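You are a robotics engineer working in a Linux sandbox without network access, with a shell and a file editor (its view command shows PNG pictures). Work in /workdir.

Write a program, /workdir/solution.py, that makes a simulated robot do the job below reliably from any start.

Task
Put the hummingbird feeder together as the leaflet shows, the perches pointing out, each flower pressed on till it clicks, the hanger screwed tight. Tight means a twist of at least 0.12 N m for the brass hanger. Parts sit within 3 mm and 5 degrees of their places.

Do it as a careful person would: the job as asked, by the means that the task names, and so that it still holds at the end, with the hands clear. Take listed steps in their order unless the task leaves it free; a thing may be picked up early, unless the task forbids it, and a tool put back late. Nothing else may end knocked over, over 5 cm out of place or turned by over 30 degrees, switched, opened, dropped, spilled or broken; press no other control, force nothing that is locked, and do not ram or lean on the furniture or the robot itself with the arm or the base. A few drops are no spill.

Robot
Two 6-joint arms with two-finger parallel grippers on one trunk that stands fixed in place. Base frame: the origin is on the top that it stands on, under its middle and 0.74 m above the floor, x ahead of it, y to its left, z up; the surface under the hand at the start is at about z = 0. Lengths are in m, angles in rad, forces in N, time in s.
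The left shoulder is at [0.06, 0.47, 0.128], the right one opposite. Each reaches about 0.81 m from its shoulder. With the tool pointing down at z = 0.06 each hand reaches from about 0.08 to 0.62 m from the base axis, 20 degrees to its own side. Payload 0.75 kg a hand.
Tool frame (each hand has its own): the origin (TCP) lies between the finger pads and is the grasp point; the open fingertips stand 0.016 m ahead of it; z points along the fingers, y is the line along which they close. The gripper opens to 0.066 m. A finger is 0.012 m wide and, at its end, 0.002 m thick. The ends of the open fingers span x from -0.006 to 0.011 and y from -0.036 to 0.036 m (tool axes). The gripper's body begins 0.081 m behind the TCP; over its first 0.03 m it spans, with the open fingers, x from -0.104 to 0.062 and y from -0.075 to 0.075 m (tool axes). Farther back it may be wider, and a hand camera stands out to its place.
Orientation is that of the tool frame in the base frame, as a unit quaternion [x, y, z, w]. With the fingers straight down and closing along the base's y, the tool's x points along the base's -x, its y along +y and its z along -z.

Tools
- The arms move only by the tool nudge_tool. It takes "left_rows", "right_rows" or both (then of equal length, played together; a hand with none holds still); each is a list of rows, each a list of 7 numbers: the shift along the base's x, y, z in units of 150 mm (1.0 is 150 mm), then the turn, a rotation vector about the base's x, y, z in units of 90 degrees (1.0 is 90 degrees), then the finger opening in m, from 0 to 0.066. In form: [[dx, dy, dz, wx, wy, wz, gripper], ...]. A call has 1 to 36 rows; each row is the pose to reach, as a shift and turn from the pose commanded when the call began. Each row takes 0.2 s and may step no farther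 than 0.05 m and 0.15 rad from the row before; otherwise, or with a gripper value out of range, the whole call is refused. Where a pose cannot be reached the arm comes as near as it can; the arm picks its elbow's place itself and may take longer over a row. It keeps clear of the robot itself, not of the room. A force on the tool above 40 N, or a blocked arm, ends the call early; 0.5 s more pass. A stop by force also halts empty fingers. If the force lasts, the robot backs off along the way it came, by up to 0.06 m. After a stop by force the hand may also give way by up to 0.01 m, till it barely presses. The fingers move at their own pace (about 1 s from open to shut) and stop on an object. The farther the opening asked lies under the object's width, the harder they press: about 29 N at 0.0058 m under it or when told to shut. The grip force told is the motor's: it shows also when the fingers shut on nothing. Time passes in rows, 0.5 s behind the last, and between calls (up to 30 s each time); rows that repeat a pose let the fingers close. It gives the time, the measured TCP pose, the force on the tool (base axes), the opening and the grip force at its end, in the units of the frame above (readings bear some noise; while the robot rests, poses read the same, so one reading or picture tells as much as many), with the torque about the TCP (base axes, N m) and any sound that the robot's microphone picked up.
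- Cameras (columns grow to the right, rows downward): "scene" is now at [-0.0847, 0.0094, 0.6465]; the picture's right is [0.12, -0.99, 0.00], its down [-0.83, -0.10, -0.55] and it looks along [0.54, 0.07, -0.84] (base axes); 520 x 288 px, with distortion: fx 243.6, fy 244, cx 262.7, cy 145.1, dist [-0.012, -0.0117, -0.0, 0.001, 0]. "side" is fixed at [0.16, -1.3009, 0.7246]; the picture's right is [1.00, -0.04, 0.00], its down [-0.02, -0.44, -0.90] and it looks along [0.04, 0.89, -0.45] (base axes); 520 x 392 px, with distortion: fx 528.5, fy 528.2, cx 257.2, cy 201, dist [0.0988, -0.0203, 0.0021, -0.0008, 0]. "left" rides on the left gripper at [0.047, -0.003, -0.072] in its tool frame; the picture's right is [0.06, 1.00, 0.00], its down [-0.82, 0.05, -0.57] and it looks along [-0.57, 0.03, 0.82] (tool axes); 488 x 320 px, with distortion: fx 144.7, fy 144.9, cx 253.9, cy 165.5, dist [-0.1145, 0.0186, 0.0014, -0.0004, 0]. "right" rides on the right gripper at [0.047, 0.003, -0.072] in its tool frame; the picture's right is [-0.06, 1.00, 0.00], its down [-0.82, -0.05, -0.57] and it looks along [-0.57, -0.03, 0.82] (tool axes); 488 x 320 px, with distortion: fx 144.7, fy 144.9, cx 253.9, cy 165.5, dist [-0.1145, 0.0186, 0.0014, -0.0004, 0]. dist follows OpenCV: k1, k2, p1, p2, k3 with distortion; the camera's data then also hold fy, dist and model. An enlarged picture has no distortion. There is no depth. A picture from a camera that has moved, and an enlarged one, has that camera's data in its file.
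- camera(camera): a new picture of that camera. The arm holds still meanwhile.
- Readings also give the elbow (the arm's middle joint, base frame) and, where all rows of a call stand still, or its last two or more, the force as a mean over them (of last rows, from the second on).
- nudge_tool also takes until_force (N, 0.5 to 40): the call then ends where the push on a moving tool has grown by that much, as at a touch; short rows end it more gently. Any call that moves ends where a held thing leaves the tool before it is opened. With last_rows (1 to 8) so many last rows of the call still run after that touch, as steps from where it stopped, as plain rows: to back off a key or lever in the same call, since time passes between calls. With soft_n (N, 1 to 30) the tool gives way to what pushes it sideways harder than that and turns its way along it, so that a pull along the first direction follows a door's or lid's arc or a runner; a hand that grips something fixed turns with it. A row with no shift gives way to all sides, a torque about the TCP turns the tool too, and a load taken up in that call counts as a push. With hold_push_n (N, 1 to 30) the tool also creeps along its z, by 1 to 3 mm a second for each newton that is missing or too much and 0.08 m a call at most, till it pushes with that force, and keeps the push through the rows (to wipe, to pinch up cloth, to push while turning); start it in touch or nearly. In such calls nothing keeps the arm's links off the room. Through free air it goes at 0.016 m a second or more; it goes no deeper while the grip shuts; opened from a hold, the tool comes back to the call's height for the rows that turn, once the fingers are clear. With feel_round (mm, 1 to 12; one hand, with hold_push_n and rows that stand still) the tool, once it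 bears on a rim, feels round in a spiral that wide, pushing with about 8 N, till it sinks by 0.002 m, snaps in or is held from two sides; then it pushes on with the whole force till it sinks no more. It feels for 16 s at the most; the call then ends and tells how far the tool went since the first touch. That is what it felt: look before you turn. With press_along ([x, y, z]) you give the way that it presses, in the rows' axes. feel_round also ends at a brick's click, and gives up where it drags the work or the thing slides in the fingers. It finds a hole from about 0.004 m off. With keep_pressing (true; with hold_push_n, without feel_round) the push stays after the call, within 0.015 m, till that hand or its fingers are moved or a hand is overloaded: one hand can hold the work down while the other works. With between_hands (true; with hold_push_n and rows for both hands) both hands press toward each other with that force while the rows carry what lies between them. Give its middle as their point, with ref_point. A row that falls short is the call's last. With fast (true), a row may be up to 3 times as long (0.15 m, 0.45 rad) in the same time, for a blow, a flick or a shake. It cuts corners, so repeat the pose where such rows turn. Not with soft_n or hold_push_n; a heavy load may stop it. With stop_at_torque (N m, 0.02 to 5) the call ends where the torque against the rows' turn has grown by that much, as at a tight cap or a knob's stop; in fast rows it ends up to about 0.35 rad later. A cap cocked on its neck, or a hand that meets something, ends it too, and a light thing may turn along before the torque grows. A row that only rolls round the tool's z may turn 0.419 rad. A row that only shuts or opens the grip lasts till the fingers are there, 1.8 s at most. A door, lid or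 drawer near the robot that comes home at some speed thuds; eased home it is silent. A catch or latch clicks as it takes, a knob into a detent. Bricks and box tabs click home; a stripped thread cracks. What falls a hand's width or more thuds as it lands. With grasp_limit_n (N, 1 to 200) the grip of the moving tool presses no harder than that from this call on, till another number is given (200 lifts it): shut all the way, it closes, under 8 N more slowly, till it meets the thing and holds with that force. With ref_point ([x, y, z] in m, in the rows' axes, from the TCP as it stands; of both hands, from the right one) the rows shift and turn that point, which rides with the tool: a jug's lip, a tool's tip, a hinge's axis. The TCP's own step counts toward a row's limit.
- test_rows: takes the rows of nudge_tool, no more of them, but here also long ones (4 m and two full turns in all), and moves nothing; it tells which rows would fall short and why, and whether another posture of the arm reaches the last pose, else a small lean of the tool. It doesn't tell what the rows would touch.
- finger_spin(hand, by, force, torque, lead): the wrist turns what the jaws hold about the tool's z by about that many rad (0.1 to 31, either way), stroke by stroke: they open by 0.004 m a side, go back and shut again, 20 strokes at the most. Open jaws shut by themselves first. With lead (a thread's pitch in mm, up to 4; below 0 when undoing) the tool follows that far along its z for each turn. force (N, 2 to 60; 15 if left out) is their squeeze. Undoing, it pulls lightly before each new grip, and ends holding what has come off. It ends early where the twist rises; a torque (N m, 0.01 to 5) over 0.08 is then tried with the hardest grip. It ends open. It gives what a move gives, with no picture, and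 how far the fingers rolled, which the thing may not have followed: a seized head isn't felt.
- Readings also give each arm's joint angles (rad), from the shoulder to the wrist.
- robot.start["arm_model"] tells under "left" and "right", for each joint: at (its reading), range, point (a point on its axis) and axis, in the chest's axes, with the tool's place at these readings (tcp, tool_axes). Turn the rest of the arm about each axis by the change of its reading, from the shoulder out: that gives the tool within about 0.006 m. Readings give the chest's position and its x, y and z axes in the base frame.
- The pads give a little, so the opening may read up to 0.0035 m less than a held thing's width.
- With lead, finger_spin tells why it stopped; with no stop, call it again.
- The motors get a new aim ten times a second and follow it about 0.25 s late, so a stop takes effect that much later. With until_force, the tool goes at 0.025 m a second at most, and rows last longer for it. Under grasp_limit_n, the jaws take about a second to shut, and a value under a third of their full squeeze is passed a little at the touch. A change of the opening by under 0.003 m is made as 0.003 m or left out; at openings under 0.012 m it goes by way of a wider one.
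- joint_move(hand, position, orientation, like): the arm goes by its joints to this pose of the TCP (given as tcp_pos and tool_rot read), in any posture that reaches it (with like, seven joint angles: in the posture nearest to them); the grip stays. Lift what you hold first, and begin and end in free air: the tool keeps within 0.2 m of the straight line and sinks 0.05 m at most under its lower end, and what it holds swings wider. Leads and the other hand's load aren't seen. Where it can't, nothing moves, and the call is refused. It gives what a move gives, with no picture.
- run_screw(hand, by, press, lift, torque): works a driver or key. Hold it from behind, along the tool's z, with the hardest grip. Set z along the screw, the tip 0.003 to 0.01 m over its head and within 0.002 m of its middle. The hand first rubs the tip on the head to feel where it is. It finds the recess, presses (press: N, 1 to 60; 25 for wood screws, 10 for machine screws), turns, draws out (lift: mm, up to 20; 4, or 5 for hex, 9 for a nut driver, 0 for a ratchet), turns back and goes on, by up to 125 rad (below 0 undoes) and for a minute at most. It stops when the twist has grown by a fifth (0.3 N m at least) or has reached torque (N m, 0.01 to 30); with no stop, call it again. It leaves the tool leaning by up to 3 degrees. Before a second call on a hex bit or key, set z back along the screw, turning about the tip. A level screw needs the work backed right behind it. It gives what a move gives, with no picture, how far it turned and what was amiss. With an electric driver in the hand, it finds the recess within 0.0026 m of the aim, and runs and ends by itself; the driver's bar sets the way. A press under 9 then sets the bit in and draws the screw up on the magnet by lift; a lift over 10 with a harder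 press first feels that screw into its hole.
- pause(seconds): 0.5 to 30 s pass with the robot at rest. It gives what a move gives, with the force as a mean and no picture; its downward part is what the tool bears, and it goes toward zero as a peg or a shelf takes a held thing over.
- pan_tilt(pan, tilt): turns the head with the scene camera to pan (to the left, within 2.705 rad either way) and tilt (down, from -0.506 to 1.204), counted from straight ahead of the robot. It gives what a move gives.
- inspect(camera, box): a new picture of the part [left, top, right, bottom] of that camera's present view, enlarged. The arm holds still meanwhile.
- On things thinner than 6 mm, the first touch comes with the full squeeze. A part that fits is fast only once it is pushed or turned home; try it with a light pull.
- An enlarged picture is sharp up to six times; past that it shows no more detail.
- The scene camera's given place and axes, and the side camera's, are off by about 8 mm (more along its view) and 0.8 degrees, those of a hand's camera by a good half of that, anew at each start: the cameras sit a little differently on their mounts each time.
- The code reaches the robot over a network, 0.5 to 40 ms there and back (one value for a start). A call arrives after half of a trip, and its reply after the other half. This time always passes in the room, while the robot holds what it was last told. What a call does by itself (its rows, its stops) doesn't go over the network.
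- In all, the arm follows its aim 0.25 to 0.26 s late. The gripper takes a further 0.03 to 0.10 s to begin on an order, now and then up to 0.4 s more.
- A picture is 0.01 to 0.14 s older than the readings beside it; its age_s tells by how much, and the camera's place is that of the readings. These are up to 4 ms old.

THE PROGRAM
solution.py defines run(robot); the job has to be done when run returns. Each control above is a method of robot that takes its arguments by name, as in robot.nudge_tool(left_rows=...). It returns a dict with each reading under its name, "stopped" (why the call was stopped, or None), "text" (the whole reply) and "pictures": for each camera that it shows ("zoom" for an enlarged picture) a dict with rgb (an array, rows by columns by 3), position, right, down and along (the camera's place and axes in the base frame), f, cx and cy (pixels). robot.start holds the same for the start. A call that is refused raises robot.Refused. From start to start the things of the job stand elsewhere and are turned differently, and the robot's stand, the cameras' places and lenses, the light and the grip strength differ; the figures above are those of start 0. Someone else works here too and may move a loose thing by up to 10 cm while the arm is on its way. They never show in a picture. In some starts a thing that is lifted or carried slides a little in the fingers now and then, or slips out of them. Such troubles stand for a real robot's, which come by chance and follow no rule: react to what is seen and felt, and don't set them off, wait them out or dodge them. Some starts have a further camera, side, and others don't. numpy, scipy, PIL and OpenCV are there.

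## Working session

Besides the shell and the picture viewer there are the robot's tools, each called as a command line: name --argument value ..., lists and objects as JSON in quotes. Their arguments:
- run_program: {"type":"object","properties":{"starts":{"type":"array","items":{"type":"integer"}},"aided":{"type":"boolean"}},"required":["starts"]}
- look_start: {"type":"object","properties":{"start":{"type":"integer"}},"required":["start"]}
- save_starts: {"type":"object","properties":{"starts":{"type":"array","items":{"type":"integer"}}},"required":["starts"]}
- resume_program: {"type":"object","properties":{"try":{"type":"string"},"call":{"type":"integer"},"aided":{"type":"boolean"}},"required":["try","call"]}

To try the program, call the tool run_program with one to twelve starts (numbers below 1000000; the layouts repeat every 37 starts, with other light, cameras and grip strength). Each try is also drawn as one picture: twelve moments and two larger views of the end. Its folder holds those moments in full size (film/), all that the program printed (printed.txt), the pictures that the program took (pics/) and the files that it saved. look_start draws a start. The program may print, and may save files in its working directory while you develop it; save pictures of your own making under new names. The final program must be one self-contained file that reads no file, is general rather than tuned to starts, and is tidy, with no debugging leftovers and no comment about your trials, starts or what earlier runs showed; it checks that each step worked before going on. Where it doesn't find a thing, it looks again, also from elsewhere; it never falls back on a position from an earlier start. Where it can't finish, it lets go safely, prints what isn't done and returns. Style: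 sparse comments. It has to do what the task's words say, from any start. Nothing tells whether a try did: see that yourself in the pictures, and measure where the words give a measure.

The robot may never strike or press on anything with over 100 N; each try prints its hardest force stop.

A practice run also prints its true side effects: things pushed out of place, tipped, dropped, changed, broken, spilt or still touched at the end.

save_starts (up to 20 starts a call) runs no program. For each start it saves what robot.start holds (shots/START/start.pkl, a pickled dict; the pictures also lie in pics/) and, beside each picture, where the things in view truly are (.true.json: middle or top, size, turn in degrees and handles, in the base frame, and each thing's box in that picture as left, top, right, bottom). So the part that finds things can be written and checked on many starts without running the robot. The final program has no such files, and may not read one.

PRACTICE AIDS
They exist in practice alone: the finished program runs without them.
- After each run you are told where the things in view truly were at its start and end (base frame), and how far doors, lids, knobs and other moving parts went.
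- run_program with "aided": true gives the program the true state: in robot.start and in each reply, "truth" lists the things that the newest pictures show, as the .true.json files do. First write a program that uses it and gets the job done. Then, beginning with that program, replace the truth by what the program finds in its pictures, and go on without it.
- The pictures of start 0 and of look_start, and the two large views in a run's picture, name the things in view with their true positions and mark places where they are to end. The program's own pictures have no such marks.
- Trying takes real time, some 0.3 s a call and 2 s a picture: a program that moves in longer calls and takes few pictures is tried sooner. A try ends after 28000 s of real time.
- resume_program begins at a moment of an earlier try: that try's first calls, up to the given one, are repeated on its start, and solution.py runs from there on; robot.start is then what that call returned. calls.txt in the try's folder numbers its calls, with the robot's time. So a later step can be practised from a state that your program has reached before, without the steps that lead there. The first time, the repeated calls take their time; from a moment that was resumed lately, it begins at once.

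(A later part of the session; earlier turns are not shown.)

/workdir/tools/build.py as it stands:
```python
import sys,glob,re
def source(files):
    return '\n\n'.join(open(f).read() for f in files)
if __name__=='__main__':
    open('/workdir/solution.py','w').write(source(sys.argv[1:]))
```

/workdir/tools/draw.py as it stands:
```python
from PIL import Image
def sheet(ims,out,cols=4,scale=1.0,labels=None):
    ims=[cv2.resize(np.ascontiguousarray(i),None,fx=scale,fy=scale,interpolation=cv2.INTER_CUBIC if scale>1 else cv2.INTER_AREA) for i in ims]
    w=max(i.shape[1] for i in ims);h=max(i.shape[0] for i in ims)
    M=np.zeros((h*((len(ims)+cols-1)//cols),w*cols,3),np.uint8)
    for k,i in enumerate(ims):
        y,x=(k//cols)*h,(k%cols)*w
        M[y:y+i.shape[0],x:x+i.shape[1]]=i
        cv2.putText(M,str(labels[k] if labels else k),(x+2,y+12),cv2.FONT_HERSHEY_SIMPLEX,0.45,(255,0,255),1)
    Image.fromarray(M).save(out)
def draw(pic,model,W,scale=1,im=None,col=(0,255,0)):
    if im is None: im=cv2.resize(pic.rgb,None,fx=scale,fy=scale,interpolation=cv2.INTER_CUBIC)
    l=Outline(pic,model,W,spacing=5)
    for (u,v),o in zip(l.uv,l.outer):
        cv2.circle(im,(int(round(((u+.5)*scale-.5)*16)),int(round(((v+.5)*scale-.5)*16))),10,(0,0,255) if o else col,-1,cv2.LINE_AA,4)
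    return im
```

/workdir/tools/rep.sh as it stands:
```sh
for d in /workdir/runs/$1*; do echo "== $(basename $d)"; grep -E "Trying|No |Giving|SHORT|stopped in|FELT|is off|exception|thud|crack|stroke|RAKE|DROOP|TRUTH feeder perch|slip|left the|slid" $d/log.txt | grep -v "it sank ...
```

View /workdir/scratch/a.png

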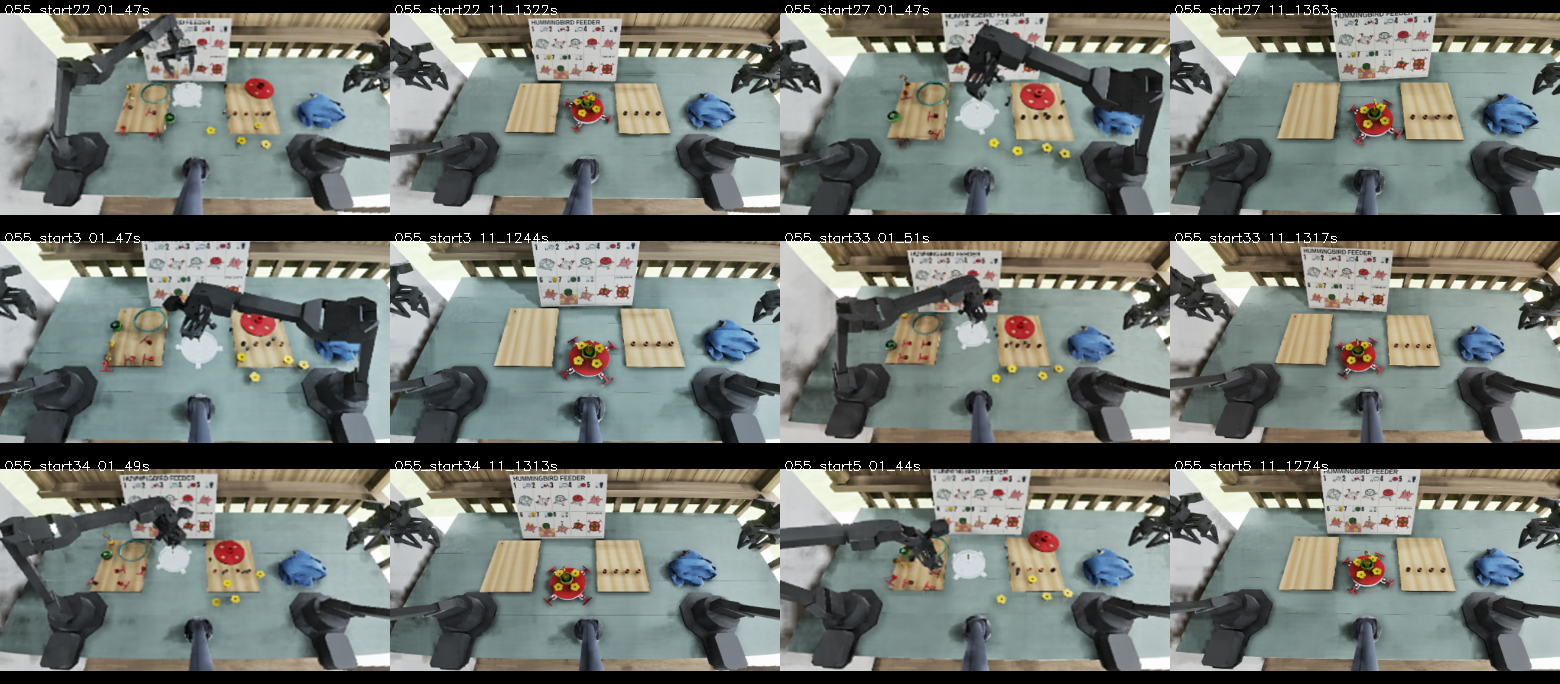

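```bash
cd /workdir; grep -B12 -A8 "cover is not where" runs/055_start33/log.txt | cut -c1-220; echo ....; grep -B10 -A8 "cover is not where" runs/055_start27/log.txt | cut -c1-220; echo; grep -B10 -A12 "cannot reach" runs/055_start33/log.txt | cut -c1-220;  echo; grep -B10 -A6 "cannot reach" runs/055_start27/log.txt | cut -c1-220
```

```text
[ 253   315]   seat ![-0.8  2.1  4.9]F-1 ![-1.   2.1  1.8]F2 ![-0.5  2.2 -0.2]F0
[ 258   320]   feeder #64 score 0.91/0.73 share 0.70 [-1.3  1.1  0.3 -0.1  0.3 -0.3]
[ 258   320]   follow gasket #65 score 1.00/0.73 share 0.97 [ 0.2  1.2  1.  -1.1  0.9  0.1]
[ 258   320]   confirm gasket True real 416
[ 260   325] CHECKPOINT gasket call 260 t 324.6
[ 265   325]   feeder #66 score 0.83/0.63 share 1.00 [203.1  35.1  -8.4] tilt 0@-69 yaw -36
[ 265   325] survey #67
[ 269   333] identify cover #68 #69 score 0.98/0.89 share 1.00 [ 384.7 -199.8   10.8] tilt 1@-14 yaw -46 TRUE [ 380. -200.   27.] [0.01, 0.044] 0
[ 271   336]   feeder #70 score 0.82/0.59 share 0.79 [ 9.8  1.8  0.2 -0.  -0.2  0.1]
[ 271   336]   follow gasket #71 score 1.00/0.79 share 0.97 [-0.3  1.5  1.  -1.5 -0.4 -0.3]
[ 271   336]   grasp right lay width 32 pitch 0 tilt 1 side -89 skew [0. 0. 0.] tests 11
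[ 273   340]   follow cover #72 score 0.23/0.15 share 0.81 [ 10.1  -8.4  -3.2  -4.6 -11.3   5. ]
Trying again: the cover is not where it was
[ 282   346]   feeder #73 score 0.84/0.63 share 1.00 [202.9  35.2  -8. ] tilt 0@-62 yaw -36
[ 282   346] survey #74
[ 286   354] identify cover #75 #76 score 0.98/0.89 share 1.00 [ 391.  -229.4   10.5] tilt 1@-34 yaw 44 TRUE [ 386. -230.   27.] [0.01, 0.044] 0
[ 288   357]   feeder #77 score 0.93/0.76 share 0.65 [-1.   1.1 -0.2  0.1  0.1 -0. ]
[ 288   357]   follow gasket #78 score 1.00/0.75 share 0.97 [ 0.3  1.1  1.1 -0.9  1.   0.1]
[ 288   357]   grasp right lay width 32 pitch 0 tilt 1 side 221 skew [0. 0. 0.] tests 11
[ 290   361]   follow cover #79 score 1.00/0.95 share 0.81 [ 0.7  0.4  0.4 -0.5  0.1 -0.2]
[ 294   366]   picked gap 30.599999999999998 force 29.2
....
[ 263   326]   follow gasket #65 score 0.99/0.85 share 0.97 [ 0.4 -0.4  1.4 -0.8  1.2 -0.4]
[ 263   326]   confirm gasket True real 425
[ 265   332] CHECKPOINT gasket call 265 t 332.1
[ 270   332]   feeder #66 score 0.82/0.64 share 1.00 [243.7 -24.8   3.9] tilt 1@106 yaw -33
[ 270   332] survey #67
[ 274   339] identify cover #68 #69 score 0.97/0.90 share 1.00 [ 377.8 -248.1    9.9] tilt 0@20 yaw 44 TRUE [ 380. -250.   27.] [0.01, 0.044] 0
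[ 276   342]   feeder #70 score 0.80/0.55 share 0.68 [ 2.5  7.   0.   0.1 -0.1  0.9]
[ 276   342]   follow gasket #71 score 1.00/0.71 share 0.96 [ 0.1 -0.7  1.  -0.6 -0.9  0. ]
[ 276   342]   grasp right lay width 32 pitch 0 tilt 0 side 215 skew [0. 0. 0.] tests 5
[ 278   346]   follow cover #72 score 0.19/0.13 share 0.78 [  7.8   7.    4.1   9.5  -3.6 -33.1]
Trying again: the cover is not where it was
[ 287   352]   feeder #73 score 0.82/0.64 share 1.00 [243.8 -24.9   3.8] tilt 1@106 yaw -33
[ 287   352] survey #74
[ 291   359] identify cover #75 #76 score 0.98/0.89 share 1.00 [ 377.2 -217.7   10. ] tilt 0@-16 yaw -45 TRUE [ 380. -220.   27.] [0.01, 0.044] 0
[ 293   362]   feeder #77 score 0.92/0.67 share 0.64 [-0.2 -0.3 -0.5 -0.1  0.1 -0.1]
[ 293   362]   follow gasket #78 score 1.00/0.78 share 0.97 [-0.2 -0.5  1.9 -0.9 -1.6 -0.1]
[ 293   362]   grasp right lay width 32 pitch 0 tilt 0 side 224 skew [0. 0. 0.] tests 5
[ 295   365]   follow cover #79 score 1.00/0.98 share 0.82 [-0.   0.  -0.1 -0.1 -0.4 -0.1]
[ 301   371]   picked gap 30.599999999999998 force 28.0

[ 327   397]   feeder #83 score 0.96/0.77 share 1.00 [203.2  35.3 -10.3] tilt 0@-158 yaw -36
[ 327   397] survey #84
[ 331   404] identify bee guard #85 #86 score 1.08/0.70 share 1.00 [388.4 -75.2   5.9] tilt 77@-175 yaw 146 TRUE [374. -76.   6.] [-0.005, 0.018] 78
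[ 331   404]   grasp right lay width 14.9 pitch 48 tilt 29 side 185 skew [0. 0. 0.] tests 11
[ 333   408]   follow bee guard #87 score 0.88/0.77 share 1.00 [ 1.6  1.  -1.7  0.5  1.1  0. ]
[ 340   415]   picked gap 13.299999999999999 force 29.3
[ 340   415]   vantage [ 0.  0. 45.] tilt 48 side 95 at [181.6  -9.9  57.2]
[ 342   420]   held #88 score 1.00/0.44 share 0.36 hold moved [-0.8  0.1 -1.1] [-3.1 -3.7  0.6]
[ 343   420]   feeder #89 score 0.95/0.82 share 0.57 [ 1.9  0.3 -1.  -0.6  0.7 -0. ]
[ 349   425]   lower [-0.4  0.4 18.5] [ 0.4  0.3 21.7] [ 0.9 -0.5 18.2] [-0.3  0.9 20.7] [-0.2  0.3 20.8]
Trying again: the right arm cannot reach [185. -10.  69.]
[ 356   432]   feeder #90 score 0.96/0.77 share 1.00 [203.2  35.3 -10.3] tilt 0@-161 yaw -36
[ 356   432] survey #91
[ 364   443]   set down [ 368.6 -370.8    5.8] tilt 80@141 yaw 86
[ 373   449]   feeder #92 score 0.96/0.78 share 1.00 [203.2  35.3 -10.3] tilt 0@-161 yaw -36
[ 373   449] survey #93
[ 375   454]   feeder #94 score 0.92/0.72 share 0.49 [-1.3  1.   1.1  0.5 -0.2  0.2]
[ 375   454]   follow bee guard #95 score -0.20/0.49 share 1.00 [-1.   0.5  0.1 -1.1  1.3  2.6]
No bee guard sits well on the seat.
[ 375   454]   confirm bee guard False real 596
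[ 381   466] identify bee guard #96 #97 NONE
[ 381   466] no guess bee guard [264.2 -21. ] #98
[ 387   470]   feeder #99 score 0.95/0.77 share 1.00 [203.2  35.3 -10.3] tilt 0@-172 yaw -36

[ 489   599] survey #121
[ 493   606] identify bee guard #122 #123 score 1.03/0.80 share 1.00 [ 348.7 -126.5    5.2] tilt 83@138 yaw 162 TRUE [ 342. -120.    7.] [-0.005, 0.018] 77
[ 493   606]   grasp right lying width 14.9 pitch 84 tilt 1 side 138 skew [0. 0. 0.] tests 13
[ 495   613]   follow bee guard #124 score 1.02/0.68 share 1.00 [ 1.4 -1.2 -1.1 -4.5 -3.9  0.5]
[ 502   620]   picked gap 13.5 force 28.6
[ 503   620]   held #125 score 0.94/0.66 share 0.64 hold moved [ 2.4  0.1 -2.4] [-10.9   0.8   0.7]
[ 510   630]   set down [ 373.3 -313.3   16.7] tilt 80@-159 yaw 163
[ 514   634] identify bee guard #126 #127 score 1.14/0.61 share 1.00 [ 373.2 -313.5   15.2] tilt 76@-160 yaw 136 TRUE [ 365. -319.   16.] [0.005, 0.028] 78
[ 514   634]   grasp right lay width 14.9 pitch 48 tilt 28 side 200 skew [0. 0. 0.] tests 13
[ 516   637]   follow bee guard #128 score 1.06/0.81 share 1.00 [ 0.4  0.3 -0.4 -1.6  1.6  0.1]
Trying again: the right arm cannot reach [ 352. -322.   30.]
[ 528   645]   feeder #129 score 0.94/0.81 share 1.00 [244.4 -25.4   1.6] tilt 1@97 yaw -33
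[ 528   645] survey #130
[ 532   652] identify bee guard #131 #132 score 1.22/0.79 share 1.00 [ 373.9 -313.    14. ] tilt 77@-159 yaw -175 TRUE [ 365. -319.   16.] [0.005, 0.028] 78
[ 532   652]   grasp right lay width 14.9 pitch 48 tilt 39 side 14 skew [0. 0. 0.] tests 13
[ 535   661]   follow bee guard #133 score 1.13/0.68 share 1.00 [ 1.   1.3  0.8  0.   0.1 -0. ]
[ 541   668]   picked gap 13.2 force 27.9
```

```bash
cd /workdir; sh tools/rep.sh 055 200 | grep -v "DROOP\|TRUTH" | head -120
```

```text
== 055_start22
Trying again: the views of the right hand do not agree
[ 148   177]   lower .. ![-0.   0.  12.9]F10 FELT[ 0.3 -2.   0.2] gap 14.1
[ 366   457]   lower .. ![-0.3 -0.4 14.5]F9 FELT[-2.1 -8.8  1.9] gap 13.5
[ 465   583]   lower .. ![-0.9  0.9 16.7]F13 FELT[-1.4  4.3  4.7] gap 13.2
[ 565   707]   lower .. ![-0.1  1.3 18.5]F10 FELT[-1.4  0.7  1.8] gap 31.2
[ 595   746]   lower .. ![ 0.8  1.1 16.8]F8 FELT[ 0.4 -0.3  1.7] gap 31.2
[ 645   828]   lower .. ![ 1.4 -0.5 35. ]F12 FELT[-5.8  1.8  0.4] gap 15.0
[ 735   941]   stroke 4/14 2/14 6/14 6/16 9/20 7/16 9/16 7/21 7/18 9/17 9/19 10/20 10/18 -4/14 -3/6 tips [ -0.5  -0.7 108.2]
[ 766   981]   stroke 5/15 7/14 12/18 8/15 8/16 12/17 7/17 8/17 6/21 9/15 5/20 7/18 7/21 9/21 7/14 8/20 9/17 6/19 -5/14 -6/4 tips [ -0.5  -0.3 107.3]
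[ 799  1023]   stroke 9/11 10/13 9/12 11/20 7/18 5/15 14/15 10/21 6/15 10/20 7/17 5/21 8/16 9/20 10/19 10/16 10/19 7/18 -8/14 -9/-0 tips [ -0.8  -0.3 107.1]
[ 832  1064]   stroke 6/15 2/16 10/14 10/19 9/18 9/18 8/15 8/16 5/16 7/20 8/20 6/18 9/18 10/19 6/19 10/16 7/15 8/17 -6/16 -4/9 tips [  1.1   0.5 106. ]
[ 858  1094]   stroke -4/9 -4/11 6/18 7/16 7/16 6/21 8/19 10/17 6/19 10/19 12/18 17/16 -16/8 -14/7 tips [ -1.2   1.2 107.6]
[ 878  1118]   stroke 3/16 7/13 19/16 26/20 26/16 36/19 0/9 -12/6 tips [ -1.7   0.8 108.9]
[ 896  1138]   stroke -9/16 1/13 1/14 34/16 -11/12 -11/6 tips [ -2.9   1.6 107.8]
== 055_start27
[ 129   150]   lower .. ![-0.5 -1.4 15.1]F14 FELT[0.6 0.3 1.6] gap 14.1
Trying again: the cover is not where it was
[ 409   494]   RAKE [np.float64(1.8), np.float64(3.5), np.float64(2.4), np.float64(3.7), np.float64(3.1)] low 3 [ 1.1 16.6  0.9]
Trying again: the fingers do not get round the bee guard
Trying again: the right arm cannot reach [ 352. -322.   30.]
[ 824  1007]   stroke -1/16 -2/16 10/18 9/15 9/16 8/18 11/17 7/18 10/17 10/19 6/19 -7/12 -5/1 tips [ -0.8   1.7 108. ]
[ 856  1047]   stroke 5/13 6/16 3/16 5/18 7/18 4/16 7/18 5/18 7/16 6/20 3/17 6/19 5/19 6/19 8/18 11/18 8/18 10/15 -14/14 -11/5 tips [ -0.9  -0.9 109.3]
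[ 888  1089]   stroke -9/14 -3/17 5/15 6/16 5/16 9/17 7/19 7/17 14/19 6/15 5/18 6/20 13/17 9/20 9/17 10/20 10/17 6/18 -11/11 -6/3 tips [ -0.3  -0.7 107.6]
[ 921  1131]   stroke -10/16 -7/14 6/19 5/18 6/18 5/17 7/16 9/16 9/17 7/20 8/18 5/19 9/17 7/19 8/21 10/19 9/17 9/16 -8/11 -9/6 tips [ -0.5   0.6 109.4]
[ 947  1161]   stroke 2/14 -8/15 5/16 10/18 9/16 8/17 5/20 8/19 7/16 9/17 7/16 12/19 -17/11 -10/9 tips [ -0.4  -1.2 108.7]
[ 964  1182]   stroke -4/11 -10/15 14/12 16/16 19/16 27/17 33/17 -8/12 -11/9 tips [ -1.1  -0.4 107.6]
[ 983  1203]   stroke -8/12 7/16 6/15 17/18 35/17 -6/12 -13/5 tips [ -2.   -1.  107.2]
== 055_start3
[ 710   855]   lower .. ![-0.2 -0.1  3.2]F8 FELT[-0.6  0.2  0.4] gap 23.6
[ 746   902]   stroke -5/16 6/13 8/15 9/17 9/17 12/22 8/15 10/17 8/19 9/17 6/20 11/20 13/18 10/15 -9/14 -12/6 tips [  1.6  -2.7 106.7]
[ 779   945]   stroke -2/16 2/15 14/18 10/17 7/17 8/16 9/16 10/15 10/19 8/18 9/18 12/17 15/19 12/17 13/17 10/17 9/21 9/18 -10/14 -12/8 tips [  1.7   1.  107.2]
[ 809   985]   stroke 0/15 5/17 9/15 18/17 16/15 18/17 18/14 16/18 11/18 12/18 10/18 9/17 12/16 12/20 17/21 17/21 19/18 15/20 -13/10 -11/5 tips [ -0.2  -3.7 105.4]
[ 842  1026]   stroke 4/13 9/17 10/15 13/15 11/16 9/18 10/16 10/18 12/16 14/16 9/18 11/17 11/19 14/18 10/17 9/17 12/20 10/20 -13/10 -9/2 tips [  1.1  -2.2 104.1]
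[ 866  1056]   stroke -2/16 0/14 8/14 8/19 9/18 9/18 11/16 9/20 15/16 18/19 27/16 32/22 -9/10 -16/3 tips [ -1.   -0.6 106. ]
[ 881  1074]   stroke -2/12 -6/13 31/15 42/18 -6/12 -12/3 tips [  0.5  -0.3 105. ]
[ 896  1088]   stroke 4/10 -1/17 10/14 28/18 45/17 -6/14 -12/4 tips [ -1.   -1.  104.5]
== 055_start33
[ 190   236]   lower .. ![ 0.2 -0.4 12. ]F6 FELT[0.1 0.1 0. ] gap 14.0
Trying again: the cover is not where it was
Trying again: the right arm cannot reach [185. -10.  69.]
No bee guard sits well on the seat.
[ 482   589]   lower .. ![-0.2  1.3 17.1]F12 FELT[ 4.  -5.1  8.6] gap 13.7
[ 540   658]   lower .. ![-0.3  2.8 13.4]F5 FELT[-0.2  1.7  4.5] gap 13.3
[ 622   755]   lower .. ![-0.1  0.2 18.1]F10 FELT[-0.4 -1.1  2.2] gap 31.3
[ 714   863]   lower .. ![ 1.2  1.8 18.3]F7 FELT[-1.9  2.9  1.1] gap 31.3
[ 830   998]   stroke 6/12 -1/16 6/15 13/19 6/19 5/15 18/17 12/17 11/18 9/20 11/17 9/18 10/19 8/16 11/21 10/19 8/17 11/16 -14/14 -14/8 tips [ -0.5   3.7 106.8]
[ 863  1040]   stroke 0/16 -3/16 8/15 11/16 9/17 11/16 11/19 11/17 9/17 8/18 11/18 10/17 10/18 9/18 11/19 12/19 6/20 8/17 -5/13 -10/1 tips [ -0.   -0.3 108.8]
[ 895  1081]   stroke 5/17 3/15 10/17 10/19 11/15 4/20 8/18 11/17 10/17 7/16 7/20 9/19 14/16 11/20 11/18 9/18 8/18 7/19 -13/10 -8/9 tips [  1.3   0.4 109.4]
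[ 928  1123]   stroke 3/17 -1/18 12/18 8/17 11/17 10/16 13/19 8/18 12/18 8/18 9/16 7/17 10/18 14/19 8/18 10/18 8/16 8/18 -12/14 -6/5 tips [  0.3   1.1 109.7]
[ 949  1148]   stroke -4/16 -5/16 9/13 13/15 15/18 17/21 27/18 34/18 38/17 -15/11 -14/10 tips [ -2.4   3.2 107.8]
[ 967  1169]   stroke 7/16 6/16 6/14 14/15 38/17 -5/9 -15/8 tips [ -0.5   0.6 106.5]
== 055_start34
[ 198   232]   lower .. ![ 1.6 -0.8 14. ]F11 FELT[-4.   3.5  0.2] gap 14.0
[ 230   279]   lower .. ![ 1.3 -2.2 14.7]F14 FELT[-0.3  2.   1.3] gap 14.0
[ 375   450]   lower .. ![-0.9  1.4 17.3]F14 FELT[-16.1   7.9   8.2] gap 13.3
Trying again: the bee guard sits badly in the fingers
[ 602   713]   lower .. ![ 1.8  0.8 17.2]F12 FELT[ 2.2 -0.   5.4] gap 31.3
[ 675   797]   lower .. ![ 0.4  0.  16.6]F8 FELT[-0.5 -0.8  1.4] gap 31.5
[ 708   839]   lower .. ![ 0.6  0.6 16.8]F6 FELT[-0.2 -2.8  1.4] gap 31.5
[ 827   986]   stroke 2/14 1/17 7/16 5/18 4/18 5/21 8/18 11/16 7/16 11/17 10/17 8/18 11/18 8/17 6/17 7/18 3/20 11/18 -11/12 -8/6 tips [ -1.5   0.6 109.3]
[ 857  1026]   stroke -7/16 -11/18 10/17 7/17 0/21 4/16 7/18 9/16 8/17 10/17 10/19 7/19 8/16 12/19 9/18 9/20 7/17 9/20 -8/11 -6/5 tips [ -1.    0.7 110.1]
[ 890  1067]   stroke -6/15 -1/21 7/16 12/19 6/18 5/15 7/19 8/17 10/16 8/20 6/17 7/18 8/20 8/20 7/17 7/16 11/18 10/21 -10/12 -9/0 tips [ -0.7  -0.2 108.9]
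[ 923  1109]   stroke 7/16 3/17 5/21 6/17 5/18 7/19 6/19 1/17 9/17 12/15 8/19 7/19 9/16 7/19 10/17 12/18 8/20 10/18 -8/14 -11/8 tips [  0.2   0.6 108.8]
[ 946  1136]   stroke -9/14 4/17 5/14 11/16 9/20 15/18 17/17 22/18 34/17 -13/12 -19/7 tips [ -0.3   2.9 106.2]
[ 966  1158]   stroke -11/18 -2/18 9/18 29/17 30/17 34/19 -5/14 -12/1 tips [  1.8  -0.6 110.8]
== 055_start5
Trying again: the views of the right hand do not agree
[ 153   189]   lower .. ![ 0.5 -0.7 14.1]F13 FELT[ 2.  -1.1  0. ] gap 14.1
[ 394   496]   lower .. ![ 0.6  2.  18. ]F14 FELT[ 0.3 -4.5  1.9] gap 13.5
[ 427   544]   lower .. ![ 0.6  1.4 17.8]F13 FELT[-1.9 -5.2  2.4] gap 13.3
[ 530   670]   lower .. ![ 0.4  1.  19.2]F11 FELT[-1.1 -2.6  5.5] gap 31.5
[ 611   770]   lower .. ![-0.4  2.  19.1]F7 FELT[-1.1 -4.6  0.9] gap 31.5
[ 735   922]   stroke 6/16 -1/15 9/18 8/18 7/16 9/18 10/15 8/21 6/19 10/16 -10/14 -9/7 tips [  0.3  -0.1 107.4]
[ 767   964]   stroke -6/16 -4/16 12/16 6/15 11/20 8/15 12/18 10/19 10/19 10/14 9/19 11/17 12/17 8/18 10/18 8/17 9/22 9/18 -6/13 -9/7 tips [  0.1   0.6 110.7]
[ 797  1003]   stroke -9/13 -3/18 6/15 7/16 13/17 8/18 8/20 10/18 11/18 12/17 14/18 6/20 8/15 15/17 8/19 7/21 10/15 6/19 -12/13 -8/3 tips [ -1.7   1.4 108.6]
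[ 827  1042]   stroke -3/14 -4/18 8/18 10/17 9/16 11/20 11/18 8/16 8/17 9/21 12/17 6/17 15/18 9/18 12/19 10/18 10/20 13/19 -10/10 -7/8 tips [ -0.5  -0.2 110.8]
[ 853  1072]   stroke 2/14 1/14 11/16 12/17 10/18 10/17 7/17 8/21 11/16 7/18 10/17 10/19 -12/11 -6/6 tips [ -1.7  -1.2 107.1]
[ 875  1098]   stroke -6/16 -10/18 10/16 16/12 18/20 21/18 25/18 32/17 -10/10 -13/7 tips [ -2.4  -0.1 106.3]
[ 894  1119]   stroke -5/14 5/18 9/15 30/18 32/16 -3/16 -11/1 tips [ -1.   -1.4 109.1]
```

```bash
cd /workdir; rm -rf scratch/src_055; cp -r src scratch/src_055; python3 tools/build.py src/*.py; python3 -m py_compile solution.py; wc solution.py; awk 'length>125' solution.py | wc -l; awk '{ if (length>m) m=length } END {print m}' solution.py; grep -n "open(\|pickle\|truth\|import \|log(" solution.py; grep -n "#" solution.py | cut -c1-170; tail -22 solution.py; python3 -m pyflakes solution.py 2>&1 | head; cp solution.py scratch/final_056.py
```

```text
  2222  14158 108917 solution.py
0
125
5:import contextlib
6:import copy
7:import functools
8:import itertools
9:import re
11:import cv2
12:import numpy as np
13:from scipy.optimize import least_squares
14:from scipy.spatial import ConvexHull
15:from scipy.spatial.transform import Rotation
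1009:# The ring in which a part's colour should show, and the one in which it should not.
1152:        # In shade its edges are faint, and those of a shadow as strong.
1414:            # If it lies askew on the rim, the jaws would pinch that at its low side.
1530:    # What is known of the feeder.
1574:    # Looking.
1754:    # Handling.
1892:        # If it is all the way down, it has only dragged the feeder aside.
1899:            # Drawn against the near wall, its far side drops in and the outer finger gets past the rim.
1963:                # It counts as tight only if it holds again at once under a fresh grip.
2032:        # The held cover hides the feeder, so the look at the gasket is also the last one at where that stands.
2073:        # The jaws open while they still pull it outward and down, for it would droop anew if it fell or slid back.
2127:    # The steps.
2182:        # Work on the feeder shakes the perches, so they come last. All four must be seen level with no touch between.
        for arm in self.arms:
            with contextlib.suppress(*self.mishaps):
                arm.park(self.tall())
        missing = [f"{len(self.free_seats(kind))} {kind.name}" for kind in self.missing()]
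        if len(self.tilts) < 4:
            missing.append("the perches' levelling")
        if self.silent:
            missing.append(f"{self.silent} flower not heard to click")
        if missing:
            print("Not done: " + ", ".join(missing))
        else:
            print(f"Done: the flowers clicked, the hanger is tight, the perches are within {max(self.tilts):.1f} degrees.")


def run(robot):
    job = Job(robot)
    try:
        job.prepare()
        job.assemble()
    except job.mishaps as trouble:
        print("Giving up:", trouble)
    job.finish()
python3.13: No module named pyflakes
```

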